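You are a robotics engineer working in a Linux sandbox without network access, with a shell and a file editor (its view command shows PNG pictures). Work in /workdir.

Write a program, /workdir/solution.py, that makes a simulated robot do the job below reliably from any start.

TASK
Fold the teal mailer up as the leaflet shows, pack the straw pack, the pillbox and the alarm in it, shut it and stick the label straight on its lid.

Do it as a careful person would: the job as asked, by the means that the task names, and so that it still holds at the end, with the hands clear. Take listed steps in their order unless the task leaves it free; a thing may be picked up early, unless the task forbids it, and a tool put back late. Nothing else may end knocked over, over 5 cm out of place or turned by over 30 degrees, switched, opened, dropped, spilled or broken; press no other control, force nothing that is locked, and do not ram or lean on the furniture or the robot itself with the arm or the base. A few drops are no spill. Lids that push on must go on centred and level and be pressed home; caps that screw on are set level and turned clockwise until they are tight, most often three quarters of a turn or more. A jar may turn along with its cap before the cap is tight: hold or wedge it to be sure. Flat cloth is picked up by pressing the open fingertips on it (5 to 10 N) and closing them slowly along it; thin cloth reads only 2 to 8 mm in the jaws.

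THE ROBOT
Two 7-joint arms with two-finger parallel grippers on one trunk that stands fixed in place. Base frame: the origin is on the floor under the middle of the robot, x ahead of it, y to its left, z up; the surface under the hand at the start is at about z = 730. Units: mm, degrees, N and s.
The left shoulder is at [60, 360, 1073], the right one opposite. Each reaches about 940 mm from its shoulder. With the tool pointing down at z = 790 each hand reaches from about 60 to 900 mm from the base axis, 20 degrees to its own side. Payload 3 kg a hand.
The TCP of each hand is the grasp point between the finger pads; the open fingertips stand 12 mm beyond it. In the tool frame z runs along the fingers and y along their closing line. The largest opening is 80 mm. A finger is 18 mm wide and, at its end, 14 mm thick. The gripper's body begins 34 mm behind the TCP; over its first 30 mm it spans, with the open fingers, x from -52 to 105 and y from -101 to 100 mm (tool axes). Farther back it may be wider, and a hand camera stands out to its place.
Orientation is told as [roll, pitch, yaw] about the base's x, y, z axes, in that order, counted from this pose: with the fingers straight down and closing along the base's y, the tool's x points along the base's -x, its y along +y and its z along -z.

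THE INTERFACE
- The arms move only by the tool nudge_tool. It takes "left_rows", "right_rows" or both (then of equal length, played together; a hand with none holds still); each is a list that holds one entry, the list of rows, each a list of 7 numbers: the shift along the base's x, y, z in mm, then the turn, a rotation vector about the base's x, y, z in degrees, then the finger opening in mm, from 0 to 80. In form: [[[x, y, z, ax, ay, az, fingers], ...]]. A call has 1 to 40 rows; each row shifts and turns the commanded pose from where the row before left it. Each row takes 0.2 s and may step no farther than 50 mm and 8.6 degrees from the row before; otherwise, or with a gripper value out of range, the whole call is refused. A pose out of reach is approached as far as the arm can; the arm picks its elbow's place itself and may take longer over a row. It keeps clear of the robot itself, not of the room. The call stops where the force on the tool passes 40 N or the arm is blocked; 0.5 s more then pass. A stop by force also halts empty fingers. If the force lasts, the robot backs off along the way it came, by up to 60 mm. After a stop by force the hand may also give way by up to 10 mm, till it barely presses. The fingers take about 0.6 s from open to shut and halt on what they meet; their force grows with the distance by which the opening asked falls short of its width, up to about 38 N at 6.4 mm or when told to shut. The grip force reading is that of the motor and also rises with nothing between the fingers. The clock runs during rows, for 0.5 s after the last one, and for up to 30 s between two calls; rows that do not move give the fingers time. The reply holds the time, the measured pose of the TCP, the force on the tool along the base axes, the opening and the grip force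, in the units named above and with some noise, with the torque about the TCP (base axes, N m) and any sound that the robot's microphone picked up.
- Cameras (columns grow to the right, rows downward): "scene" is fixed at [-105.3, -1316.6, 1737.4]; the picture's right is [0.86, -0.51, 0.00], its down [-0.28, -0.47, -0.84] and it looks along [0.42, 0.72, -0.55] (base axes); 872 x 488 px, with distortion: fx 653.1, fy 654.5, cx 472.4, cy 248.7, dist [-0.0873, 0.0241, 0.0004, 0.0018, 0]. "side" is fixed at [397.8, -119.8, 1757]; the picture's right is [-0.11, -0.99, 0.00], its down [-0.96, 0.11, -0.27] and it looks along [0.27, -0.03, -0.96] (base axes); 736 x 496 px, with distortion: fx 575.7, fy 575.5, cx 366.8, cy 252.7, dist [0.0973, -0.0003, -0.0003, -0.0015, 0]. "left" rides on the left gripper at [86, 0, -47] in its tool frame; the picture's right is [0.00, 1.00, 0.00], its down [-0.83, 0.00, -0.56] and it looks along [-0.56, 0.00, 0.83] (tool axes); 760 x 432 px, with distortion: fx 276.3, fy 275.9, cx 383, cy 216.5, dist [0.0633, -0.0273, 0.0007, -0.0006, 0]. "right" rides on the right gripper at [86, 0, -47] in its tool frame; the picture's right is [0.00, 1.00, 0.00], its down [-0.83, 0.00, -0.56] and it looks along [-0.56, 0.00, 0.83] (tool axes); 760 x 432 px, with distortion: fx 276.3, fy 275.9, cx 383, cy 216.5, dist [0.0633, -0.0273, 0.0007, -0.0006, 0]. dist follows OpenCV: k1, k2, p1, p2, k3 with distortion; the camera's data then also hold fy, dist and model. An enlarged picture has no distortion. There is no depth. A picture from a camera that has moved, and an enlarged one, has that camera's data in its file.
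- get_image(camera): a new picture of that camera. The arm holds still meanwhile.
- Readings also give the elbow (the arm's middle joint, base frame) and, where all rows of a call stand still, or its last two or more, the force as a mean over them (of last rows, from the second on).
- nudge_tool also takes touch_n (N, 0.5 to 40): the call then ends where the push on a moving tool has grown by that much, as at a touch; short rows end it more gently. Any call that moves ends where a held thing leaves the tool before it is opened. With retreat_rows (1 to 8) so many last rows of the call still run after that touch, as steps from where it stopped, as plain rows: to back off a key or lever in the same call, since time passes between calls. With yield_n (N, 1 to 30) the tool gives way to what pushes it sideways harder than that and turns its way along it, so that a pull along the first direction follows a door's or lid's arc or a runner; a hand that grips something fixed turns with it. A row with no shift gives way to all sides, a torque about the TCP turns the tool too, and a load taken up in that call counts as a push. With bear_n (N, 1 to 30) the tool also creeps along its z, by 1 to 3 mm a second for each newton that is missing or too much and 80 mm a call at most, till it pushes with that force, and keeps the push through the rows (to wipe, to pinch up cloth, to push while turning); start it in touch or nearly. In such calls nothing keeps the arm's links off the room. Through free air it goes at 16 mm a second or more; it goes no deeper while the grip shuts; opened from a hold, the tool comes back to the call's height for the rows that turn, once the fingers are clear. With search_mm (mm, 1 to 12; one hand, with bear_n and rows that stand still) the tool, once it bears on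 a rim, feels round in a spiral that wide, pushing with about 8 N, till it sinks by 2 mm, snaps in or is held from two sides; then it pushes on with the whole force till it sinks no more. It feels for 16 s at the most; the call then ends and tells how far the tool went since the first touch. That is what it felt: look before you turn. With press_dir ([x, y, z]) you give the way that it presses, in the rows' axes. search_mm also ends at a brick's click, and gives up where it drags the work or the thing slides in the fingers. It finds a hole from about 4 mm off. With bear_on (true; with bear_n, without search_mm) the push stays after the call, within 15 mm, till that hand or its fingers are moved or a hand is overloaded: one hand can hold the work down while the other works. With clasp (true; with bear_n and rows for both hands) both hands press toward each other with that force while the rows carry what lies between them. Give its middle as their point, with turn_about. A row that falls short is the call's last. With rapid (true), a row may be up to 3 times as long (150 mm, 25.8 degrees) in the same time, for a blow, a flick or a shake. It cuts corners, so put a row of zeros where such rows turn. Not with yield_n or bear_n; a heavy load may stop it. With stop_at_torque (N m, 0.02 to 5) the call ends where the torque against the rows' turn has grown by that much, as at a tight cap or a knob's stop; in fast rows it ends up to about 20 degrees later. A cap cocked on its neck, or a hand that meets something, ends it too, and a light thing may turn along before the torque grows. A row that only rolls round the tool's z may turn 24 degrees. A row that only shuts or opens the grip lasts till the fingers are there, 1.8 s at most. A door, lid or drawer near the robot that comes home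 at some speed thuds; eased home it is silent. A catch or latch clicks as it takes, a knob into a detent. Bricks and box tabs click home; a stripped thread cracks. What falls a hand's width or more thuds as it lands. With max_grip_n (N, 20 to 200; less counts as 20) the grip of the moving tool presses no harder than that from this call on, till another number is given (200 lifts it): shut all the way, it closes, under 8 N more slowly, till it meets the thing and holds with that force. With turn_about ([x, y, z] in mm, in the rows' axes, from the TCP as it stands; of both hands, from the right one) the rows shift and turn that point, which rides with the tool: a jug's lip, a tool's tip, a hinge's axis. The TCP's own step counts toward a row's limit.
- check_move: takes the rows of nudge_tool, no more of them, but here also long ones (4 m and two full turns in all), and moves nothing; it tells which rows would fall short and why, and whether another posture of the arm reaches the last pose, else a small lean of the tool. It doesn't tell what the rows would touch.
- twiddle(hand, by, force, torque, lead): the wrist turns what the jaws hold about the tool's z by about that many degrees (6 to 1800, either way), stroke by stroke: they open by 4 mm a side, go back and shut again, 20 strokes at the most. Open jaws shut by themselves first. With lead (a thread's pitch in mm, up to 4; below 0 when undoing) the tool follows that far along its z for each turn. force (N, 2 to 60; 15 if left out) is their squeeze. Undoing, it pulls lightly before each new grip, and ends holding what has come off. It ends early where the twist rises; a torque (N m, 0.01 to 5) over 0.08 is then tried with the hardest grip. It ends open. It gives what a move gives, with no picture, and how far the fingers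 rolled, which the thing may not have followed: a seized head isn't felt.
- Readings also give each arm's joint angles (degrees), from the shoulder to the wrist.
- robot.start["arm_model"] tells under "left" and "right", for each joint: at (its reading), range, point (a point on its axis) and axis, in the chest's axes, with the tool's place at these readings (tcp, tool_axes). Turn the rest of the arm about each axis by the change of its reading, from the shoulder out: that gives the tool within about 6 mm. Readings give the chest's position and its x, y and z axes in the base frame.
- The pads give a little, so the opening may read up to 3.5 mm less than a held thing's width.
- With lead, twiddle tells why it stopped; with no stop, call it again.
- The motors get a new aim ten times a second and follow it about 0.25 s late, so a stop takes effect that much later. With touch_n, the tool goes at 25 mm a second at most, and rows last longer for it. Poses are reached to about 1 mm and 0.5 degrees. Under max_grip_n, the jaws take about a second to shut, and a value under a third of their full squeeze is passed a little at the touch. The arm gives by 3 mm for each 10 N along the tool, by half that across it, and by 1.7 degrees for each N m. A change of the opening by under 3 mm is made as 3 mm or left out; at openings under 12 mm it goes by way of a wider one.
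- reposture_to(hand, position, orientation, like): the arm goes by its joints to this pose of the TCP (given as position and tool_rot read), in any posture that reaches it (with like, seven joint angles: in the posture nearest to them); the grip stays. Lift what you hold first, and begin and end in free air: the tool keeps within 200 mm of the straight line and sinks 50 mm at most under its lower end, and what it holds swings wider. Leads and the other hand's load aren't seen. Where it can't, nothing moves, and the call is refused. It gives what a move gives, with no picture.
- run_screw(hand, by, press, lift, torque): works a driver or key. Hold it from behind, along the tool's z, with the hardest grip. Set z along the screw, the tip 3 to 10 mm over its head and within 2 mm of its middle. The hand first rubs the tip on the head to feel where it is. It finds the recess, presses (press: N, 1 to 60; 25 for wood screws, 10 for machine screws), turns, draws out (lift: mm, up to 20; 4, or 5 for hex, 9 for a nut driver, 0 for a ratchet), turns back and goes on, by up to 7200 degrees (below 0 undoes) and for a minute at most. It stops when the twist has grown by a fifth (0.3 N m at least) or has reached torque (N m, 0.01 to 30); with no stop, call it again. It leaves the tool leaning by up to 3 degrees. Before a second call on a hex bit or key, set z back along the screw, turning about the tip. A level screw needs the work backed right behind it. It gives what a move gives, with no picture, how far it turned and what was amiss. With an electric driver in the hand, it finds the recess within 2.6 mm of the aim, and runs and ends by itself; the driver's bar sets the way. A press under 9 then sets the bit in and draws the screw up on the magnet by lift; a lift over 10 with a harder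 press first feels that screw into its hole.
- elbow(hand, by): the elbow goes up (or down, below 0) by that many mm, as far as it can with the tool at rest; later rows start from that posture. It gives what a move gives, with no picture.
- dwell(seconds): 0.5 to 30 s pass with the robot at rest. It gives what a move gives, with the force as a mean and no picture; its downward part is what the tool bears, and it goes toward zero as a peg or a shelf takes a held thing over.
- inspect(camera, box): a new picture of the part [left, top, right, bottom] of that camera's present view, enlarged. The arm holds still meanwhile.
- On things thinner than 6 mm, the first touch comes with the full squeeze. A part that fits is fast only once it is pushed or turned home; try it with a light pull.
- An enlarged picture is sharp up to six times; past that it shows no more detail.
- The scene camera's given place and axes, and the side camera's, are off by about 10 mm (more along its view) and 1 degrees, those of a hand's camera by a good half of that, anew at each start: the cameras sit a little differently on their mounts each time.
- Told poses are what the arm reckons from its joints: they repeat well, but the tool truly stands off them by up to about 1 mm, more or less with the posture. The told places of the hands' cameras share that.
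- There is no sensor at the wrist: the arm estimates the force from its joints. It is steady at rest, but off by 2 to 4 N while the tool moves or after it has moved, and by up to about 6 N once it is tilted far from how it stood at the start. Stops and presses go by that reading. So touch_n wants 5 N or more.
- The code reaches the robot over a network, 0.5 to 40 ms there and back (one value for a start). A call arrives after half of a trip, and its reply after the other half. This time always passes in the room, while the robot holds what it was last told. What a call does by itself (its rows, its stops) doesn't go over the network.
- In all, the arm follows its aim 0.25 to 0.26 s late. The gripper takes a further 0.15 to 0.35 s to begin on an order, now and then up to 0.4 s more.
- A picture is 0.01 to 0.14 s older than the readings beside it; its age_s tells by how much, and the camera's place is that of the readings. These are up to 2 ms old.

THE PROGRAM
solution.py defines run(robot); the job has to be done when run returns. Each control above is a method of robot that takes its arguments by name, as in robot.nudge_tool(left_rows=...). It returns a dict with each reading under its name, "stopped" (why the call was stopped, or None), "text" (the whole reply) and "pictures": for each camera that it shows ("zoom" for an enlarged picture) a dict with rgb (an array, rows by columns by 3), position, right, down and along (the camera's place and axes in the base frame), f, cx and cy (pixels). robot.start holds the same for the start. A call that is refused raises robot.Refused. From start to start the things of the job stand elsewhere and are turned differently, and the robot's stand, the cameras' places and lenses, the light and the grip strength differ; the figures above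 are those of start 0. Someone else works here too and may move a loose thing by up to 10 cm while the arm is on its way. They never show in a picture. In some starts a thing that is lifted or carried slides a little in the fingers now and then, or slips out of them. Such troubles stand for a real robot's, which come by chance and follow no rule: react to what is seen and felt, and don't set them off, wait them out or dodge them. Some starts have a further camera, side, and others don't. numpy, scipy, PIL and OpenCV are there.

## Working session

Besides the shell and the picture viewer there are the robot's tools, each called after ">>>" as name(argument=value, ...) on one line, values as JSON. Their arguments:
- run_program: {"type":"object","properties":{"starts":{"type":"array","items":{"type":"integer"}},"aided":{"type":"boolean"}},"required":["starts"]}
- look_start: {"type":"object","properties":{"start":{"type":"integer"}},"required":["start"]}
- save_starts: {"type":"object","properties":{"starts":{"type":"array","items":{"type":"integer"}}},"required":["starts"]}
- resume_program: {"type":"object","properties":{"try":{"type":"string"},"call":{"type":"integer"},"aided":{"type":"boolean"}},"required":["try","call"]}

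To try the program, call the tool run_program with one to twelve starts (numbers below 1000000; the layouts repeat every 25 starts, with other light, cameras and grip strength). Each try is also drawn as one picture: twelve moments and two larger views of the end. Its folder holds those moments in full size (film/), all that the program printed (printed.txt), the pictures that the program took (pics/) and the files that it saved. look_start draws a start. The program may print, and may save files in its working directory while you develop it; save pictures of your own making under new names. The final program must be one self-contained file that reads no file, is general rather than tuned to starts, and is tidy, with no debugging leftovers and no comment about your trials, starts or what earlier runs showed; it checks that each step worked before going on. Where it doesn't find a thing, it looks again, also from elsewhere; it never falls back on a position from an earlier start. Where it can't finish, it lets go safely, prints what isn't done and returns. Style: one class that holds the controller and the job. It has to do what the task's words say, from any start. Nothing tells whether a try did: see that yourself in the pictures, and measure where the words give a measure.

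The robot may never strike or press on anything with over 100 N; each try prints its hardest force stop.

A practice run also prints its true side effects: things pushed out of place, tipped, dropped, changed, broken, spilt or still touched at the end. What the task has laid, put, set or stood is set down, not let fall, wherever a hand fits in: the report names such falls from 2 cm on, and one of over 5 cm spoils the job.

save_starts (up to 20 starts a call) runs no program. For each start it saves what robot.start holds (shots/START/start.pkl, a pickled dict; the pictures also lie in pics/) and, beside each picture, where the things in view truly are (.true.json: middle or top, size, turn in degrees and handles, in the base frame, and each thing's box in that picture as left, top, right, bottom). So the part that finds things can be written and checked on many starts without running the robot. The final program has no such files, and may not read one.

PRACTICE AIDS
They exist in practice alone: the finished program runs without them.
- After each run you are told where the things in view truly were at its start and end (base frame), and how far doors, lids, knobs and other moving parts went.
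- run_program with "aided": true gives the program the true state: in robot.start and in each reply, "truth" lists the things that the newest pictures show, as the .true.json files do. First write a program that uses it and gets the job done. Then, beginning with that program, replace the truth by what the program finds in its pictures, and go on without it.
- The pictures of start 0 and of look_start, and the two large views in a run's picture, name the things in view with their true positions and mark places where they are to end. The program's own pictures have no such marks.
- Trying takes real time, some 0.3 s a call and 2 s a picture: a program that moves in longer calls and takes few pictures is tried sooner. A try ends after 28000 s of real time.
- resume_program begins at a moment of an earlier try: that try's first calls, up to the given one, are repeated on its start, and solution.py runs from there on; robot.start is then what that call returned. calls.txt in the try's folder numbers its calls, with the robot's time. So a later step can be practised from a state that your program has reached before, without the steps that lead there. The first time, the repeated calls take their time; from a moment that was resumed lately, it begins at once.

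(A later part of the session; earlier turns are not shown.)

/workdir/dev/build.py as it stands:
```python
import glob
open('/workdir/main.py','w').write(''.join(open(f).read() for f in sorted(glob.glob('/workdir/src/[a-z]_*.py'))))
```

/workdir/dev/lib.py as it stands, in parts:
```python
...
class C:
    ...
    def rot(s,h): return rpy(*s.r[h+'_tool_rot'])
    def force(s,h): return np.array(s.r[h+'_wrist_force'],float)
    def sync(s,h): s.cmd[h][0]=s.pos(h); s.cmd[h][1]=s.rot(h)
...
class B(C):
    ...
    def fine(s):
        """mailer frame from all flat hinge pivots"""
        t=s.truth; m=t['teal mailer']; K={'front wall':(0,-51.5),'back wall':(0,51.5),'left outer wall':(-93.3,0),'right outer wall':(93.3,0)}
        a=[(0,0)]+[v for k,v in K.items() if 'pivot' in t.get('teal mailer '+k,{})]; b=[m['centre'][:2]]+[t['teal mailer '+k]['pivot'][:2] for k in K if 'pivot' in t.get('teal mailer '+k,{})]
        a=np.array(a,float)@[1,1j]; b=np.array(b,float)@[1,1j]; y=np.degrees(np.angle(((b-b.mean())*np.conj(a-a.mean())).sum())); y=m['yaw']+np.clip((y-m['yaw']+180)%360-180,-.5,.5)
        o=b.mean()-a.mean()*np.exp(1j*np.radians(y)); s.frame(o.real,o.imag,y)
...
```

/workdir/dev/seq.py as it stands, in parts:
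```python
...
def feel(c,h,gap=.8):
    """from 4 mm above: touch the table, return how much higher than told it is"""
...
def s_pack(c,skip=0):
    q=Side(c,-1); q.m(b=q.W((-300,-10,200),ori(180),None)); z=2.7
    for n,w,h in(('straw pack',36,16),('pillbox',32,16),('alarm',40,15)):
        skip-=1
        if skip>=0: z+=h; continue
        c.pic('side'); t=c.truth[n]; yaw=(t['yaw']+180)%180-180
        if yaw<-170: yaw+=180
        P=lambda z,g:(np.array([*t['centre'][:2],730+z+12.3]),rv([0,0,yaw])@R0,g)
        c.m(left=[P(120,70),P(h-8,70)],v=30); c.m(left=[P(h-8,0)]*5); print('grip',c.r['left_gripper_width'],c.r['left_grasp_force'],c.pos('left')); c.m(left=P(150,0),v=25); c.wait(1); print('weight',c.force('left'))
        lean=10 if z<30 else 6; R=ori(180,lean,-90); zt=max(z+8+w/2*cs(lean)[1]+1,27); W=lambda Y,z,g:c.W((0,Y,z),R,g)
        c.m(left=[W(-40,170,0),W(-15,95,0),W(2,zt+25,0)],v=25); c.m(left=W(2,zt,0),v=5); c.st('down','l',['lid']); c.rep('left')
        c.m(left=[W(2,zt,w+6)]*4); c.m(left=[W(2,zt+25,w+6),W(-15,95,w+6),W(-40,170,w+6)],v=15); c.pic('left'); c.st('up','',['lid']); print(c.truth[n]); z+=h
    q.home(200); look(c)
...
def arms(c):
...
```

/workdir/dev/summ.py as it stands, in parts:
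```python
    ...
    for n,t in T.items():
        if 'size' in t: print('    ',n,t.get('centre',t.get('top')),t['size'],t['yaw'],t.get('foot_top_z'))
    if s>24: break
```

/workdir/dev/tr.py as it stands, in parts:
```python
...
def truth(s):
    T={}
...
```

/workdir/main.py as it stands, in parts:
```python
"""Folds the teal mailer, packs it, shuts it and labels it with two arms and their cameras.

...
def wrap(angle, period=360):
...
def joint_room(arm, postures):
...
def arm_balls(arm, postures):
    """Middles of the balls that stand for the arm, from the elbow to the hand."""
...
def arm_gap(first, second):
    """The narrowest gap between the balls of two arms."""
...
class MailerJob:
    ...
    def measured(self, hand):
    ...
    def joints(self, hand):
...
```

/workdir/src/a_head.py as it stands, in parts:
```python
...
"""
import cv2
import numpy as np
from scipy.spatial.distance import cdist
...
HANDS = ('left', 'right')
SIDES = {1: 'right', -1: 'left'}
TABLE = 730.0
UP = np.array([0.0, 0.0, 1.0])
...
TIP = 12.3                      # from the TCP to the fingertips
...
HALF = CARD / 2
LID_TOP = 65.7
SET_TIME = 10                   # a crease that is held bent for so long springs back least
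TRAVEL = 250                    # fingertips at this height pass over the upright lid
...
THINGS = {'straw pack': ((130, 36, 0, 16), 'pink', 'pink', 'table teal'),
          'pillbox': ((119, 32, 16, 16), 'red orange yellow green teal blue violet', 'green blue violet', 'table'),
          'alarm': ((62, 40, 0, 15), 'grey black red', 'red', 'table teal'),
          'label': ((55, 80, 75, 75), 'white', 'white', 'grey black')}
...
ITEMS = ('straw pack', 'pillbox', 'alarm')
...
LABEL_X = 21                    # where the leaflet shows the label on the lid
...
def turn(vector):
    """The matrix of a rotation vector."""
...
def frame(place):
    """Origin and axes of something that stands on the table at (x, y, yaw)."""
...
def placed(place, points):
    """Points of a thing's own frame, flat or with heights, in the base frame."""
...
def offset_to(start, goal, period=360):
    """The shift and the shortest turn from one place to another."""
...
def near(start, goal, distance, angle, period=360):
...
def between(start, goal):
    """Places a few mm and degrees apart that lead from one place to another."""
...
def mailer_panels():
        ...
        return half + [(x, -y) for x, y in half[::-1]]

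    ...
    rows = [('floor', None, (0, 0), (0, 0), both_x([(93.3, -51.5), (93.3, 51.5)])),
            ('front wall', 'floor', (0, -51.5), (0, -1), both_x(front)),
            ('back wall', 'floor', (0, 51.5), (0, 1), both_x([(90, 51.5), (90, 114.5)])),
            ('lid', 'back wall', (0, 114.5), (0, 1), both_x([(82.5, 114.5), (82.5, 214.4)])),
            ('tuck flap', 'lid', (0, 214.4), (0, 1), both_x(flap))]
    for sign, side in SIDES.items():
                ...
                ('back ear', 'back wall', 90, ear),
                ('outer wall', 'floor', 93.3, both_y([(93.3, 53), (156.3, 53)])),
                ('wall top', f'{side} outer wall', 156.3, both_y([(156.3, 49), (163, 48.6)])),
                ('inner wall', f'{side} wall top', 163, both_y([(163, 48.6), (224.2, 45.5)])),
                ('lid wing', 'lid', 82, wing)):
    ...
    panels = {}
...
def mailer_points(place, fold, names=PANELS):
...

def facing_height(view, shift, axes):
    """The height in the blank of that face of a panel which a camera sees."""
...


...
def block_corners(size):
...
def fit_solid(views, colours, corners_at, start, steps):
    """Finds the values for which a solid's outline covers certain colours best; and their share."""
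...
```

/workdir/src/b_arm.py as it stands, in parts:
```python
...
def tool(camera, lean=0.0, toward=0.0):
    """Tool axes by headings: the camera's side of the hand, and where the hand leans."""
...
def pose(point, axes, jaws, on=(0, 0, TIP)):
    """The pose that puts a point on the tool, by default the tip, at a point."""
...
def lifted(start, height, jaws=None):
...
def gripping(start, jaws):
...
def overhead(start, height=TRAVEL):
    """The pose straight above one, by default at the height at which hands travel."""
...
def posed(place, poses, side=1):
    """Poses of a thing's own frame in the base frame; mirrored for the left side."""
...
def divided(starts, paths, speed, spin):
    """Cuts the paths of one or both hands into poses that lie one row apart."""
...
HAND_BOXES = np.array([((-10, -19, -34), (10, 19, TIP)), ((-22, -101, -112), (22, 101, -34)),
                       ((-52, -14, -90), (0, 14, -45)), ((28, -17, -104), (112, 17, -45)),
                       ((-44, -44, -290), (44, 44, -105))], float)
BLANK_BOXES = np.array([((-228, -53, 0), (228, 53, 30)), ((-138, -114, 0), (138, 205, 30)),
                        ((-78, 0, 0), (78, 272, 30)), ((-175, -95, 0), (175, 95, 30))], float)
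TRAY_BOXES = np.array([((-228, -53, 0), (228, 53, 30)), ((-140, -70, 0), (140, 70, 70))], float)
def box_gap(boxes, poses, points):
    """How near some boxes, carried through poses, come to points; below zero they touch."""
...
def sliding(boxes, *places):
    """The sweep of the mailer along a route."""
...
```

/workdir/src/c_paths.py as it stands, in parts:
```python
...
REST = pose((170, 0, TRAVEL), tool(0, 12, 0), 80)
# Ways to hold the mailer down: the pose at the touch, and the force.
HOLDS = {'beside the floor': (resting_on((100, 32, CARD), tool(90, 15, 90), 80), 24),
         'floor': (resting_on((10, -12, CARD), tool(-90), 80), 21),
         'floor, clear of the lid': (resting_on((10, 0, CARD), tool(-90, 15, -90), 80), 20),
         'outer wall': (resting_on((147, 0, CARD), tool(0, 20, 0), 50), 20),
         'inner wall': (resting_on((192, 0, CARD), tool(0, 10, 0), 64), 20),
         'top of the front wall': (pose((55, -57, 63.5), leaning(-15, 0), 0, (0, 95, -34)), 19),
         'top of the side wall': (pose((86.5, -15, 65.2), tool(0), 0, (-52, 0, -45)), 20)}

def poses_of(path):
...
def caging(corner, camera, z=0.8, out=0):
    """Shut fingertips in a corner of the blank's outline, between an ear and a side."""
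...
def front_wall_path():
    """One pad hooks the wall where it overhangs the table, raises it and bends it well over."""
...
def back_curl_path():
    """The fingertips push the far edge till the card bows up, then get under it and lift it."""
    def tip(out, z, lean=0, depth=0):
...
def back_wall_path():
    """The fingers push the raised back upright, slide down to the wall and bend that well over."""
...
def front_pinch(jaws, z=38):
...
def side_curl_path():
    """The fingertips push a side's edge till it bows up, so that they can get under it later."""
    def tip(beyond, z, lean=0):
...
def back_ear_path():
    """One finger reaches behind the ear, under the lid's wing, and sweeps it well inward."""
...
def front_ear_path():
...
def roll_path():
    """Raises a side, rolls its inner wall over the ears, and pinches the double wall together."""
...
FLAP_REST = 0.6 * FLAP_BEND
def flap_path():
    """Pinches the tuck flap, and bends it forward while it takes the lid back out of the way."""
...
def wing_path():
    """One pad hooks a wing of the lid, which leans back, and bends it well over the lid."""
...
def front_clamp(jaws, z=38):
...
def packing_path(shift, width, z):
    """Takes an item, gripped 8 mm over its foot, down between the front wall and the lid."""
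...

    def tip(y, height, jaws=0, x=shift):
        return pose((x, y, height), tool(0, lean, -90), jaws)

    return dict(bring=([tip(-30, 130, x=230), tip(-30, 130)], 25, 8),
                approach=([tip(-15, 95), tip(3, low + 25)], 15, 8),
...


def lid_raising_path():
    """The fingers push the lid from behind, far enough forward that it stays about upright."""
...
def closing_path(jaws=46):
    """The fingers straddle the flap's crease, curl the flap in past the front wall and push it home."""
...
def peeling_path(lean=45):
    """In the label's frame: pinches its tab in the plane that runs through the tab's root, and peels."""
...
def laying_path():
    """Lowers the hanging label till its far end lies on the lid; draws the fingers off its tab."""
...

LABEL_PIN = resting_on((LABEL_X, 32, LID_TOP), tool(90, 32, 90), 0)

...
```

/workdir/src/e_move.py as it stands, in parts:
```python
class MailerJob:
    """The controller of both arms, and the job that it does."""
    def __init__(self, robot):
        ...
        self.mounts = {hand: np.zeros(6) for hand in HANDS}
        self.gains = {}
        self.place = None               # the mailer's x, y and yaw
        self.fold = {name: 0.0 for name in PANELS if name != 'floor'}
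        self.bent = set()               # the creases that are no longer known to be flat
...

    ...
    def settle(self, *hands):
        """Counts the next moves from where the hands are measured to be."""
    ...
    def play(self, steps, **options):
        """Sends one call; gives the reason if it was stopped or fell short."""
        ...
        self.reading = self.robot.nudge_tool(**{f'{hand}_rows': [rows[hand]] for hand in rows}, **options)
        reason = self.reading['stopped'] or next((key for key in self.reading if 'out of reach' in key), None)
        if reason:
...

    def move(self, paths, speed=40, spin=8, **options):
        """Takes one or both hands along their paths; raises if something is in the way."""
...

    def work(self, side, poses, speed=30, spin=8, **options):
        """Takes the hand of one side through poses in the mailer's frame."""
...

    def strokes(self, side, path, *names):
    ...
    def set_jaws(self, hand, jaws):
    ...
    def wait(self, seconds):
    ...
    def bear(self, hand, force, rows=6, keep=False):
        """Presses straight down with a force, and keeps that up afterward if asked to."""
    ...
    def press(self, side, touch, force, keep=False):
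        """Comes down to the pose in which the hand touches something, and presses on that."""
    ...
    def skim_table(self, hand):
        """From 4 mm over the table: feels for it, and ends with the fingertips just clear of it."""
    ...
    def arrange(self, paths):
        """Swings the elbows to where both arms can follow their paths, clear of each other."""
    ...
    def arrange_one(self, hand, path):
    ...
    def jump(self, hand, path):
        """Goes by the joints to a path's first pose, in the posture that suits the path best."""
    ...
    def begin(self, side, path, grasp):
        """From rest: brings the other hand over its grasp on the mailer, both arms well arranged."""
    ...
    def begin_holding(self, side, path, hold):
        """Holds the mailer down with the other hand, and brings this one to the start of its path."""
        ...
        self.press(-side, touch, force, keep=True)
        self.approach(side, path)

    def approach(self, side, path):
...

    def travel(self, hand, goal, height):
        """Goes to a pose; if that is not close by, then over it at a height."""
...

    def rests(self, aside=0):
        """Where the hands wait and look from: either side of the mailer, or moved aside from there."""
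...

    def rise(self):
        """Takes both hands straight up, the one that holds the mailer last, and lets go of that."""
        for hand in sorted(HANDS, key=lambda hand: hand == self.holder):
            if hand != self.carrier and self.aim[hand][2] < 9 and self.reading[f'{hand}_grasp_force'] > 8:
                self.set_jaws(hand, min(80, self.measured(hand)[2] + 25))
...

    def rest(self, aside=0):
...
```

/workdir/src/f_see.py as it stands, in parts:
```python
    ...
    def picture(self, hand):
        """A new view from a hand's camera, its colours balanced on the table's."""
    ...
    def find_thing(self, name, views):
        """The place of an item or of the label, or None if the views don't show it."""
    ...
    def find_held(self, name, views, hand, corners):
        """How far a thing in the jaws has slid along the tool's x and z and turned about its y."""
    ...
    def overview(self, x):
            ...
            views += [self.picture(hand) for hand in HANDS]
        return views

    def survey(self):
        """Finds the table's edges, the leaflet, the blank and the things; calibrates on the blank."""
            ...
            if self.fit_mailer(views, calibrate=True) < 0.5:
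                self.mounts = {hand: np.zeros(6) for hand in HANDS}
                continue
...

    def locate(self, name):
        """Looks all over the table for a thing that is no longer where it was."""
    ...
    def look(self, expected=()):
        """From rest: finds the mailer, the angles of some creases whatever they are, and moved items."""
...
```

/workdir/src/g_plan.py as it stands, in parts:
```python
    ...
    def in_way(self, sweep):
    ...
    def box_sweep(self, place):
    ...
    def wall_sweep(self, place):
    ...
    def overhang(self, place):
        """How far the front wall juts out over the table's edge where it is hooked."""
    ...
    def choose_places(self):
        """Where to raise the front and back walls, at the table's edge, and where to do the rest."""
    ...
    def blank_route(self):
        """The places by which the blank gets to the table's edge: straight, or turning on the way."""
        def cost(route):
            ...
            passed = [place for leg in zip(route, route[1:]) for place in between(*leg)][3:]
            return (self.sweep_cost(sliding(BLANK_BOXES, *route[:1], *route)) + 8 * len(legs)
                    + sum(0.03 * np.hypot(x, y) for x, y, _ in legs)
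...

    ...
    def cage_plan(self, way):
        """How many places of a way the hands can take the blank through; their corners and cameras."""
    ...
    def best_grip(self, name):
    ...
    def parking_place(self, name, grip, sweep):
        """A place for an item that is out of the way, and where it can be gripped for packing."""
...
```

```bash
cd /workdir && python - <<'E'
def sub(path, old, new):
    s=open(path).read(); assert s.count(old)==1,(path,old,s.count(old)); open(path,'w').write(s.replace(old,new))
sub('src/a_head.py','import cv2\n','from functools import partial\n\nimport cv2\n')
sub('src/a_head.py','''def facing_height(view, shift, axes):''','''def blank_supported(place, edge):
    """Whether the flat blank stays on the table there, and clear of the robot's stand."""
    tips = placed(place, [(-228, 50), (228, 50), (-228, -50), (228, -50), (-125, -110), (125, -110), (-70, 270), (70, 270)])
    return placed(place, (0, 45))[0] > edge + 45 and tips[:, 0].min() > 205


def facing_height(view, shift, axes):''')
sub('src/b_arm.py','BLANK_BOXES = ','LOADED_BOXES = np.vstack([HAND_BOXES, [((-85, -22, -8), (85, 22, TIP + 10))]])\nBLANK_BOXES = ')
s=open('src/e_move.py').read(); a=s.index('    def travel('); b=s.index('    def rests(')
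s=s[:a]+'''    def travel(self, hand, goal, speed=30):
        """Goes to a pose, no higher over the table than the mailer and the fixtures require."""
        around = np.vstack([self.fixtures, mailer_points(self.place, self.fold)])
        for height in (45, 90, 135, 190, TRAVEL + 20):
            path = [overhead(self.aim[hand], height), overhead(goal, height)]
            passed = [step[hand] for step in divided({hand: path[0]}, {hand: path}, 20, 8)]
            ends = box_gap(LOADED_BOXES, [self.aim[hand], goal], around)
            if box_gap(LOADED_BOXES, passed, around) > min(18, ends - 2):
                break
        self.move({hand: path + [goal]}, speed)

'''+s[b:]
open('src/e_move.py','w').write(s)
sub('src/e_move.py','''        reason = self.reading['stopped'] or''','''        self.clicked |= 'click' in self.reading['text']
        reason = self.reading['stopped'] or''')
sub('src/e_move.py','''        self.mounts = {hand''','''        self.clicked = False
        self.mounts = {hand''')
sub('src/e_move.py','''    def work(self, side''','''    def feel(self, hand, poses, speed=4, spin=8, **options):
        """A short move that may well end early, at a touch; tells whether it did."""
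        return bool(self.play(divided(self.aim, {hand: poses}, speed, spin), **options))

    def work(self, side''')
sub('src/g_plan.py','sliding(BLANK_BOXES, *route[:1], *route))','sliding(BLANK_BOXES, *route))')
sub('src/c_paths.py','''LABEL_PIN = ''','''# The peeled label in the tool's frame, the pose from which the left hand sees it, and that hand's hold on it.
LABEL_HELD = np.array([(x, y, TIP + z) for x in (-27.5, 27.5) for y, z in ((0, -13), (0, 13), (-4, 67))])
LABEL_WATCH = pose((-90, 90, 190), tool(135), 0)
LABEL_PIN = ''')
sub('src/f_see.py',"        return views\n\n    def loose_items","        self.views = views\n\n    def loose_items")
sub('src/e_move.py',"        self.gains = {}\n","        self.gains = {}\n        self.views = []                 # the newest views of the mailer\n")
E
cat > src/h_job.py <<'E'

    # ------------------------------------------------------------------------ the items

    def holds(self, width):
        return abs(self.reading['left_gripper_width'] + 1.5 - width) < 6

    def reach_for(self, name):
        """Brings the left hand close over an item, following it if it has been moved; gives the grip."""
        height = 120
        for _ in range(8):
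            grip = self.best_grip(name)
            goal = posed(self.things[name], [grip[0]])[0]
            if height == 120:
                self.arrange_one('left', [overhead(goal), goal])
            self.travel('left', lifted(goal, height))
            seen = self.find_thing(name, [self.picture('left')])
            if seen is None:
                self.locate(name)
                height = 120
                continue
            steady = near(self.things[name], seen, 6, 5, 180)
            self.things[name] = self.things[name] + offset_to(self.things[name], seen, 180)
            if steady and height == 40:
                return grip
            height = 40
        raise RuntimeError(f'the {name} could not be made out')

    def pick_up(self, name):
        for _ in range(4):
            grip, width, awkward = self.reach_for(name)
            goal = posed(self.things[name], [grip])[0]
            self.move({'left': [lifted(goal, 40), lifted(goal, 22)]}, 15)
            if not self.feel('left', [goal], touch_n=8):
                self.set_jaws('left', 0)
                self.feel('left', [lifted(self.aim['left'], 12)])
                if self.holds(width):
                    self.carrier = 'left'
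                    return grip, width, awkward
                self.feel('left', [gripping(goal, 0)], touch_n=8)
                self.set_jaws('left', 80)
            self.shift('left', 60)
        raise RuntimeError(f'the {name} could not be gripped')

    def check_hold(self, width):
        if not self.holds(width):
            self.carrier = None
            raise RuntimeError('the item slipped out of the fingers')

    def release_at(self, goal, width):
        self.check_hold(width)
        self.feel('left', [gripping(goal, 0)], touch_n=7)
        self.set_jaws('left', min(80, width + 8))
        self.carrier = None

    def set_down(self, name, place, grip, width):
        goal = posed(place, [grip])[0]
        self.travel('left', lifted(goal, 18, 0), 25)
        self.release_at(goal, width)
        self.things[name] = place
        self.shift('left', 60, 15)

    def park(self, name, sweep):
        grip, width, _ = self.pick_up(name)
        self.set_down(name, self.parking_place(name, grip, sweep), grip, width)

    def clear_way(self, sweep):
        """Moves the items that lie in a sweep out of it."""
        for name in sorted(self.in_way(sweep), key=lambda name: -self.things[name][1]):
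            self.attempt(partial(self.park, name, sweep), {}, lambda: not self.interrupted)

    def pack(self, name):
        """Lays an item on what is in the mailer already."""
        grip, width, awkward = self.pick_up(name)
        if awkward > 10:
            self.set_down(name, self.parking_place(name, grip, self.box_sweep(self.place)), grip, width)
            grip, width, _ = self.pick_up(name)
        length, breadth, _, height = THINGS[name][0]
        corners = (block_corners((length, breadth, 0, height)) - grip[0]) @ grip[1]
        shift = -corners[:, 0].mean()
        try:
            self.travel('left', posed(self.place, packing_path(shift, width, self.stack)['bring'][0], -1)[0], 25)
            self.check_hold(width)
            slide = self.find_held(name, [self.picture(hand) for hand in HANDS], 'left', corners)
            path = packing_path(shift - (0 if slide is None else slide[0]), width, self.stack)
            self.strokes(-1, path, 'approach')
        except RuntimeError:
            if self.carrier and self.holds(width):
                self.set_down(name, self.things[name], grip, width)
            self.carrier = None
            raise
        self.release_at(posed(self.place, path['lower'][0], -1)[0], width)
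        self.strokes(-1, path, 'leave')

    def packed(self, name):
        """Whether an item shows on top of what was in the mailer; if so, it counts as packed."""
        (length, breadth, _, height), colours = THINGS[name][:2]
        corners = block_corners((min(length, 70), breadth - 8, self.stack + height))
        place, share = fit_solid(self.views, colours.replace(' teal', ''),
                                 lambda place: placed(place, corners), self.place, (6, 6, 4))
        if share < 0.5 or not near(self.place, place, 45, 30):
            return False
        self.stack += height
        del self.things[name]
        return True

    # ------------------------------------------------------------------------ moving the mailer

    def push_blank(self, goal):
        """Moves the flat blank toward a place between shut fingertips in two opposite corners."""
        way = between(self.place, goal)
        count, cage = self.cage_plan(way)
        if count < 2:
            raise RuntimeError('the hands cannot get at the blank')

        def tips(places, z, out=0):
            return {hand: [posed(place, [caging(*cage[hand], z, out)])[0] for place in places] for hand in HANDS}

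        way = way[:count]
        self.arrange(tips(way, 0.6))
        self.move(tips(way[:1], TRAVEL, 10))
        self.move(tips(way[:1], 14, 10), 30)
        self.settle(*HANDS)
        for z, out, speed in ((4, 10, 4), (0.6, 10, 1), (0.6, 0, 3)):
            self.move(tips(way[:1], z, out), speed)
        for first in range(1, count, 5):
            self.settle(*HANDS)
            self.move(tips(way[first:first + 5], 0.6), 6, 1.5)
            self.place = way[first:first + 5][-1]
        self.move(tips(way[-1:], 1.5, 5), 3)

    def bring_blank(self):
        """Gets the flat blank to where its front wall overhangs the table."""
        for _ in range(8):
            route = self.blank_route()
            self.clear_way(sliding(BLANK_BOXES, *route) + self.wall_sweep(self.wall_place) + self.box_sweep(self.box_place))
            if near(self.place, self.wall_place, 12, 4) and self.overhang(self.place) > 22:
                return
            self.attempt(partial(self.push_blank, route[1]), {}, lambda: True)
        raise RuntimeError('the blank does not get to the edge of the table')

    def slide(self):
        """Takes the mailer by its front wall to the place where it is finished."""
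        way = between(self.place, self.box_place)
        paths = {'right': [posed(place, [front_pinch(0)])[0] for place in way],
                 'left': [posed(place, [REST], -1)[0] for place in way]}
        self.arrange(paths)
        self.work(1, [overhead(posed((0, 0, 0), [front_pinch(30)])[0])][:0] + [front_pinch(30, TRAVEL), front_pinch(30, 90)])
        self.work(1, [front_pinch(30)], 15)
        self.set_jaws('right', 0)
        self.move(paths, 13, 3.1)
        self.place = way[-1]
        self.set_jaws('right', 30)
        self.work(1, [front_pinch(30, 90)], 15)

    def keep_in_place(self):
        self.clear_way(sliding(TRAY_BOXES, self.place, self.box_place) + self.box_sweep(self.box_place))
        if not near(self.place, self.box_place, 22, 7):
            self.attempt(self.slide, {}, lambda: near(self.place, self.box_place, 15, 5))

    # ------------------------------------------------------------------------ folding

    def attempt(self, action, expected, done, tries=3):
        """Repeats an action till a look, in which some creases may have changed, shows it done."""
        for _ in range(tries):
            try:
                action()
                self.interrupted = False
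            except RuntimeError as trouble:
                print(f'Interrupted: {trouble}')
                self.interrupted = True
            self.look(expected)
            if done():
                return
        raise RuntimeError(f'no success in {tries} tries')

    def box_attempt(self, action, expected, done):
        def in_place():
            self.keep_in_place()
            action()

        self.attempt(in_place, expected, done)

    def follow_path(self, side, path, hold_bend=SET_TIME):
        """The strokes of a path that come after its approach."""
        for name in list(path)[1:]:
            self.strokes(side, path, name)
            if name == 'hover':
                self.skim_table(SIDES[side])
            if name == 'bend':
                self.wait(hold_bend)

    def crease(self, side, path, hold, hold_bend=SET_TIME):
        self.begin_holding(side, path, hold)
        self.follow_path(side, path, hold_bend)

    def edge_height(self, name):
        return mailer_points(self.place, self.fold, [name])[:, 2].max() - TABLE - HALF

    def make_room(self):
        self.choose_places()
        self.look()
        sweep = sliding(BLANK_BOXES, *self.blank_route()) + self.wall_sweep(self.wall_place) + self.box_sweep(self.box_place)
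        self.clear_way(sweep)
        for name in ITEMS:
            if self.best_grip(name)[2] > 10:
                self.attempt(partial(self.park, name, sweep), {}, lambda: not self.interrupted)

    def raise_front_wall(self):
        def action():
            if self.fold['front wall'] < 10:
                self.bring_blank()
            self.crease(-1, front_wall_path(), 'beside the floor')

        self.attempt(action, {'front wall': 85}, lambda: self.fold['front wall'] > 72)

    def curl_back(self):
        self.attempt(partial(self.crease, -1, back_curl_path(), 'floor'),
                     {'back wall': 18, 'lid': 10, 'tuck flap': 10}, lambda: self.edge_height('tuck flap') > 75)

    def raise_back_wall(self):
        self.attempt(partial(self.crease, -1, back_wall_path(), 'inner wall'),
                     {'back wall': 86, 'lid': 10}, lambda: self.fold['back wall'] > 72)

    def curl_side(self, side):
        name = SIDES[side]
        self.box_attempt(partial(self.crease, side, side_curl_path(), 'floor, clear of the lid'),
                         {f'{name} wall top': 4, f'{name} inner wall': 11},
                         lambda: self.edge_height(f'{name} inner wall') > 11)

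    def fold_ear(self, side, end):
        ear = f'{SIDES[side]} {end} ear'
        self.box_attempt(partial(self.crease, side, back_ear_path() if end == 'back' else front_ear_path(), 'outer wall'),
                         {ear: 90}, lambda: self.fold[ear] > 55)

    def roll(self, side):
        """Rolls a side over the ears, and pushes it down till its tab clicks into the floor."""
        hand, path = SIDES[side], roll_path()
        self.begin_holding(side, path, 'top of the front wall')
        self.strokes(side, path, 'wedge', 'lift', 'over')
        self.work(-side, [lifted(HOLDS['top of the front wall'][0], 90), REST], 25)
        self.holder, self.clicked = None, False
        self.strokes(side, path, 'down')
        for _ in range(4):
            self.feel(hand, posed(self.place, path['pinch'][0], side))
            self.bear(hand, 29, 14)
            self.set_jaws(hand, 20 if self.clicked else 22)
            self.bear(hand, 29, 8)
            if self.clicked:
                break
        self.set_jaws(hand, 36)
        self.strokes(side, path, 'leave')

    def roll_side(self, side):
        name = SIDES[side]
        rolled = {f'{name} {part}': 90.0 for part in ('outer wall', 'wall top', 'inner wall')}
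        self.clicked = False
        self.box_attempt(partial(self.roll, side), rolled,
                         lambda: self.clicked and self.fold[f'{name} outer wall'] > 78)
        rolled.update({f'{name} front ear': 90.0, f'{name} back ear': 90.0})
        self.fold.update(rolled)
        self.bent -= set(rolled)

    def fold_flap(self):
        self.box_attempt(partial(self.crease, -1, flap_path(), 'top of the front wall'),
                         {'lid': -58, 'tuck flap': FLAP_REST},
                         lambda: self.fold['lid'] < -40 and self.fold['tuck flap'] > 50)

    def fold_wing(self, side):
        def action():
            self.begin(side, path, front_clamp(30))
            self.work(-side, [front_clamp(30)], 15)
            self.set_jaws(self.holder, 0)
            self.approach(side, path)
            self.follow_path(side, path)

        path, wing = wing_path(), f'{SIDES[side]} lid wing'
        self.box_attempt(action, {wing: 92, 'lid': self.fold['lid']}, lambda: self.fold[wing] > 75)

    def pack_item(self, name):
        self.box_attempt(partial(self.pack, name), {}, partial(self.packed, name))

    def raise_lid(self):
        self.box_attempt(partial(self.crease, -1, lid_raising_path(), 'top of the side wall', 3),
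                         {'lid': 0}, lambda: self.fold['lid'] > -25)

    def press_lid(self, x, y, force, seconds=0):
        """Presses on the shut lid with the left fingertips."""
        touch = pose((-x, y, LID_TOP), tool(0), 0)
        self.travel('left', posed(self.place, [lifted(touch, 25)], -1)[0])
        self.press(-1, touch, force)
        if seconds:
            self.wait(seconds)
        self.work(-1, [lifted(touch, 10)], 3)

    def shut(self):
        if self.fold['lid'] < 70:
            path = closing_path()
            self.begin_holding(-1, path, 'top of the side wall')
            self.work(-1, *path['curl'], touch_n=15)
            self.feel('left', posed(self.place, path['home'][0], -1), 4, 4, touch_n=15)
            self.bear('left', 12, 10)
            self.wait(3)
            self.shift('left', 10, 3)
            self.rest()
        self.press_lid(-30, -40, 14, SET_TIME)

    def shut_lid(self):
        self.attempt(self.shut, {'lid': 90}, lambda: self.fold['lid'] > 86)

    # ------------------------------------------------------------------------ the label

    def peel_label(self):
        """Takes the label by its tab, and carries it over the lid; gives how it lies in the jaws."""
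        path, laying = peeling_path(), posed(self.place, poses_of(laying_path()))
        for _ in range(4):
            self.travel('right', posed(self.things['label'], [pose((0, -40, 190), tool(0), 0)])[0])
            seen = self.find_thing('label', [self.picture('right')])
            if seen is None:
                self.locate('label')
                continue
            steady = near(self.things['label'], seen, 10, 6)
            self.things['label'] = seen
            if not steady:
                continue
            self.jump('right', posed(seen, poses_of(path)) + laying)
            for poses, speed, spin in path.values():
                self.move({'right': posed(seen, poses)}, speed, spin)
            self.carrier = 'right'
            watch = posed(self.place, [LABEL_WATCH, LABEL_PIN])
            self.arrange({'right': laying, 'left': watch[:1] * 2 + watch[1:] * (len(laying) - 2)})
            self.move({'right': laying[:2], 'left': watch[:1] * 2}, 20)
            slide = self.find_held('label', [self.picture('left')], 'right', LABEL_HELD)
            if slide is not None:
                return slide
            self.carrier = None
            self.rest()
        raise RuntimeError('the label could not be peeled off')

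    def lay_label(self):
        x, z, skew = self.peel_label()
        x, z, skew = (value if abs(value) > 4 else 0 for value in (x, z, skew))
        path = {name: ([(tcp - axes @ turn([0, -skew, 0]) @ [x, 0, z], axes @ turn([0, -skew, 0]), jaws)
                        for tcp, axes, jaws in poses], speed, spin)
                for name, (poses, speed, spin) in laying_path().items()}
        self.work(1, path['approach'][0][-1:], 10)
        self.strokes(1, path, 'lay')
        pin = posed(self.place, [LABEL_PIN])[0]
        behind = frame(self.place)[1][:, 1]
        self.move({'left': [(pin[0] + 58 * behind + 80 * UP, *pin[1:]), lifted(pin, 14)]}, 25)
        self.move({'left': [lifted(pin, -1)]}, 2)
        self.bear('left', 10, keep=True)
        self.carrier = None
        self.strokes(1, path, 'release', 'leave', 'away')
        self.shift('left', 10, 3)
        self.move({'left': [(pin[0] + 58 * behind + 80 * UP, *pin[1:])]}, 25)

    def label_place(self):
        """The label's offset from where it belongs on the lid, or None if it does not show there."""
        goal = np.r_[placed(self.place, (LABEL_X, 0)), self.place[2]]
        corners = block_corners((*THINGS['label'][0][:2], LID_TOP + 1))
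        place, share = fit_solid(self.views, 'white', lambda place: placed(place, corners), goal, (8, 8, 6))
        return offset_to(goal, place) if share > 0.5 else None

    def stick_label(self):
        self.attempt(self.lay_label, {'lid': 90}, lambda: self.label_place() is not None, 2)

    def smooth_label(self):
        def action():
            for y in (28, 8, -12, -30):
                self.press_lid(LABEL_X, y, 9)
            self.press_lid(-30, -40, 14, 3)

        self.attempt(action, {'lid': 90}, lambda: not self.interrupted and self.fold['lid'] > 86)
        offset = self.label_place()
        if offset is None or not near((0, 0, 0), offset, 15, 6):
            raise RuntimeError('the label does not lie straight on the lid')

    # ------------------------------------------------------------------------ the job

    def steps(self):
        return [('find the things', self.survey),
                ('make room', self.make_room),
                ('raise the front wall', self.raise_front_wall),
                ('loosen the back', self.curl_back),
                ('raise the back wall', self.raise_back_wall),
                *[(f'loosen the {name} side', partial(self.curl_side, side)) for side, name in SIDES.items()],
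                *[(f'fold in the {name} {end} ear', partial(self.fold_ear, side, end))
                  for side, name in SIDES.items() for end in ('back', 'front')],
                *[(f'roll the {name} side over', partial(self.roll_side, side)) for side, name in SIDES.items()],
                ('fold the tuck flap', self.fold_flap),
                *[(f'fold the {name} wing', partial(self.fold_wing, side)) for side, name in SIDES.items()],
                *[(f'pack the {name}', partial(self.pack_item, name)) for name in ITEMS],
                ('raise the lid', self.raise_lid),
                ('shut the lid', self.shut_lid),
                ('stick the label on', self.stick_label),
                ('smooth the label down', self.smooth_label)]

    def run(self):
        steps = self.steps()
        for number, (_, step) in enumerate(steps):
            try:
                step()
            except (RuntimeError, self.robot.Refused) as trouble:
                print(f'Gave up ({trouble}). Not done: {"; ".join(what for what, _ in steps[number:])}.')
                self.let_go()
                return
        print('The mailer is folded, packed, shut and labelled.')

    def let_go(self):
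        """Leaves the hands open, empty and clear of everything, as far as they can still move."""
        self.settle(*HANDS)
        self.carrier = self.holder = None
        try:
            self.rise()
        except (RuntimeError, self.robot.Refused) as trouble:
            print(f'The hands could not be taken clear: {trouble}')


def run(robot):
    MailerJob(robot).run()
E
python - <<'E'
def sub(path, old, new):
    s=open(path).read(); assert s.count(old)==1,(path,old,s.count(old)); open(path,'w').write(s.replace(old,new))
sub('/workdir/src/h_job.py',"[overhead(posed((0, 0, 0), [front_pinch(30)])[0])][:0] + ","")
sub('/workdir/src/e_move.py',"        self.clicked = False\n","        self.clicked = self.interrupted = False\n")
sub('/workdir/src/c_paths.py',"bring=([tip(-30, 130, x=230), tip(-30, 130)], 25, 8)","bring=([tip(-30, 130)], 25, 8)")
sub('/workdir/src/c_paths.py',"""    def tip(y, height, jaws=0, x=shift):
        return pose((x, y, height)""","""    def tip(y, height, jaws=0):
        return pose((shift, y, height)""")
E
python dev/build.py && python -c "import main" && wc -l main.py
```

```text
1959 main.py
```

```bash
cd /workdir
cat > dev/wrap.py <<'E'
import sys,pickle,time,traceback,numpy as np
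sys.path.insert(0,'/workdir')
import main; from main import *
np.set_printoptions(precision=1,suppress=True,linewidth=220)
LOG=open('log.txt','w')
def log(*a):
    print(*a,file=LOG); LOG.flush()
class Proxy:
    def __init__(s,robot): s._r=robot; s.n=0; s.truth={}; s.fresh={}; s.start=robot.start; s.Refused=robot.Refused; s.pics=0; s.note(robot.start)
    def note(s,r):
        s.fresh={t['name']:t for t in r.get('truth') or []}; s.truth.update(s.fresh)
    def __getattr__(s,name):
        f=getattr(s._r,name)
        def g(**k):
            s.n+=1; r=f(**k); s.note(r)
            if r.get('stopped'): log('      STOP call',s.n,r['stopped'][:130])
            for key in r:
                if 'out of reach' in key: log('      SHORT call',s.n,key[:5],str(r[key])[:120])
            for l in r['text'].split('\n'):
                if any(w in l for w in('click','thud','crack','sound','heard')): log('      SOUND call',s.n,l[:120])
            return r
        return g
SHORT=lambda n:''.join(w[0] for w in n.split())
class Dev(MailerJob):
    def true_place(s):
        t=s.robot.truth; m=t.get('teal mailer')
        if not m: return None
        f=s.robot.fresh
        K={'front wall':(0,-51.5),'back wall':(0,51.5),'left outer wall':(-93.3,0),'right outer wall':(93.3,0)}
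        K={k:v for k,v in K.items() if 'pivot' in f.get('teal mailer '+k,{})}
        if len(K)<2: return np.array([*m['centre'][:2],m['yaw']],float)
        a=np.array(list(K.values()),float)@[1,1j]; b=np.array([f['teal mailer '+k]['pivot'][:2] for k in K],float)@[1,1j]
        y=np.degrees(np.angle(((b-b.mean())*np.conj(a-a.mean())).sum())); y=m['yaw']+np.clip(wrap(y-m['yaw']),-.5,.5)
        o=b.mean()-a.mean()*np.exp(1j*np.radians(y)); return np.array([o.real,o.imag,y])
    def true_fold(s,fresh=True): return {n[12:]:t['now'] for n,t in (s.robot.fresh if fresh else s.robot.truth).items() if 'now' in t and n.startswith('teal mailer ')}
    def perr(s):
        p=s.true_place()
        if p is None: return ''
        e=offset_to(s.place,p); return np.r_[placed((0,0,-s.place[2]),e[:2]),e[2]]
    def look(s,expected=()):
        s.seen={}; t0=time.process_time()
        try: super().look(expected)
        finally:
            T=s.true_fold(False)
            log('   look c%d t%.0f'%(s.robot.n,s.reading['t']),s.place,'err',s.perr(),'share %.2f'%s.share,' '.join('%s%s %.0f/%s'%('*'*(n in expected),SHORT(n),s.fold[n],'%.0f'%T[n] if n in T else '?') for n in s.fold if n in s.bent or abs(T.get(n,0)-s.fold[n])>4),'cpu %.0f'%(time.process_time()-t0))
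    def fit_mailer(s,*a,**k):
        s.share=super().fit_mailer(*a,**k); return s.share
    def find_thing(s,name,views):
        p=super().find_thing(name,views); t=s.robot.truth.get(name)
        if len(views)!=2: log('      find',name,len(views),p,'err',None if p is None or not t else offset_to((*t['centre'][:2],t['yaw']),p,360 if name=='label' else 180))
        elif p is not None and t and not near((*t['centre'][:2],t['yaw']),p,20,180): log('      WRONG',name,p,t['centre'])
        return p
    def find_held(s,name,views,hand,corners):
        r=super().find_held(name,views,hand,corners); t=s.robot.truth.get(name); tcp,axes,_=s.measured(hand)
        log('      held',name,r,t and ((np.array(t['centre'])-tcp)@axes,corners.mean(0),t['yaw'],t['tilt'])); return r
    def status(s,tag,hands=HANDS):
        o,M=frame(s.place); T=s.true_fold(); out=[]
        for h in hands:
            tcp,ax,g=s.measured(h); F=np.array(s.reading[h+'_wrist_force'])@M
            if h==s.holder: out.append('%s F%s'%(h[0],F.round().astype(int)))
            elif tcp[2]<TABLE+TRAVEL-20: out.append('%s%s e%s F%s g%.0f/%.0f'%(h[0],((tcp+TIP*ax[:,2]-o)@M).round().astype(int),((tcp-s.aim[h][0])@M).round().astype(int),F.round().astype(int),g,s.reading[h+'_grasp_force']))
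        gap=arm_gap(*[arm_balls(s.arms[h],s.joints(h)) for h in HANDS]); room=min(joint_room(s.arms[h],s.joints(h)) for h in HANDS)
        log('     ',tag,'c%d'%s.robot.n,*out,s.perr(),' '.join('%s %.0f'%(SHORT(n),v) for n,v in T.items() if abs(v-s.fold.get(n,0))>4),'GAP %.0f'%gap if gap<30 else '','ROOM %.0f'%room if room<6 else '')
    def strokes(s,side,path,*names):
        for n in names: super().strokes(side,path,n); s.status(n)
    def approach(s,side,path): super().approach(side,path); s.status('approach')
    def bear(s,*a,**k): super().bear(*a,**k); s.status('bear')
    def set_jaws(s,*a): super().set_jaws(*a); s.status('jaws')
    def feel(s,*a,**k): r=super().feel(*a,**k); s.status('feel'); return r
    def reposture(s,h,goal,q):
        q0=s.joints(h); super().reposture(h,goal,q); log('      posture',h,q0.round().astype(int),'->',q.round().astype(int),'miss %.0f'%np.abs(s.joints(h)-q).max())
    def choose_places(s): super().choose_places(); log('   plan edge',s.edge,s.left_edge,'leaflet',s.leaflet,'blank',s.place,'wall',s.wall_place,'box',s.box_place)
    def push_blank(s,goal): log('   push',s.place,'->',goal); super().push_blank(goal); s.status('pushed')
    def set_down(s,name,place,*a): log('   park',name,s.things[name],'->',place); super().set_down(name,place,*a)
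    def packed(s,name):
        r=super().packed(name); t=s.robot.truth.get(name); o,M=frame(s.place); log('   packed',name,r,t and ((np.array(t['centre'])-o)@M,wrap(t['yaw']-s.place[2],180),t['tilt'])); return r
    def label_place(s):
        r=super().label_place(); t=s.robot.truth.get('label'); o,M=frame(s.place); log('   label',r,t and ((np.array(t['centre'])-o)@M,wrap(t['yaw']-s.place[2]),t['tilt'],t['foot_top_z'])); return r
    def attempt(s,action,*a):
        def act():
            try: action()
            except RuntimeError as e:
                log('   INTERRUPTED',str(e)[:100],[f'{f.name}:{f.lineno}' for f in traceback.extract_tb(e.__traceback__)[1:] if 'main' in f.filename]); s.status('at'); raise
        super().attempt(act,*a)
    def steps(s):
        out=[]
        for i,(what,f) in list(enumerate(super().steps()))[s.first:s.last]:
            def g(i=i,what=what,f=f):
                s.save(i); log('STEP',i,what,'call',s.robot.n,'t',s.reading['t'])
                try: f()
                except BaseException as e: log('FAILED',what,repr(e)[:200]); raise
                s.save(i+1)
            out.append((what,g))
        return out
    def save(s,i):
        d={k:v for k,v in s.__dict__.items() if k not in('robot','reading','views')}; d['calls']=s.robot.n; d['truth']=s.robot.truth
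        pickle.dump(d,open('state_%02d.pkl'%i,'wb'))
def go(robot,first=0,last=99,state=None,cls=None):
    p=Proxy(robot); cls=cls or Dev
    if state:
        d=pickle.load(open('/workdir/runs/%s/state_%02d.pkl'%(state,first),'rb')); j=cls.__new__(cls); j.__dict__.update(d); j.robot=p; j.reading=robot.start; p.n=d['calls']; p.truth={**d['truth'],**p.truth}; j.views=[]
    else: j=cls(p)
    j.first,j.last=first,last; t=time.time(); j.run(); log('END call',p.n,'t',j.reading['t'],'real %.0f'%(time.time()-t)); return j
E
cat > solution.py <<'E'
import sys; sys.path.insert(0,'/workdir/dev')
from wrap import *
def run(robot):
    j=go(robot,0,1); log(j.edge,j.left_edge,j.leaflet,j.place,j.perr(),j.share,j.mounts)
E
python dev/build.py
```

```text
(no output)
```

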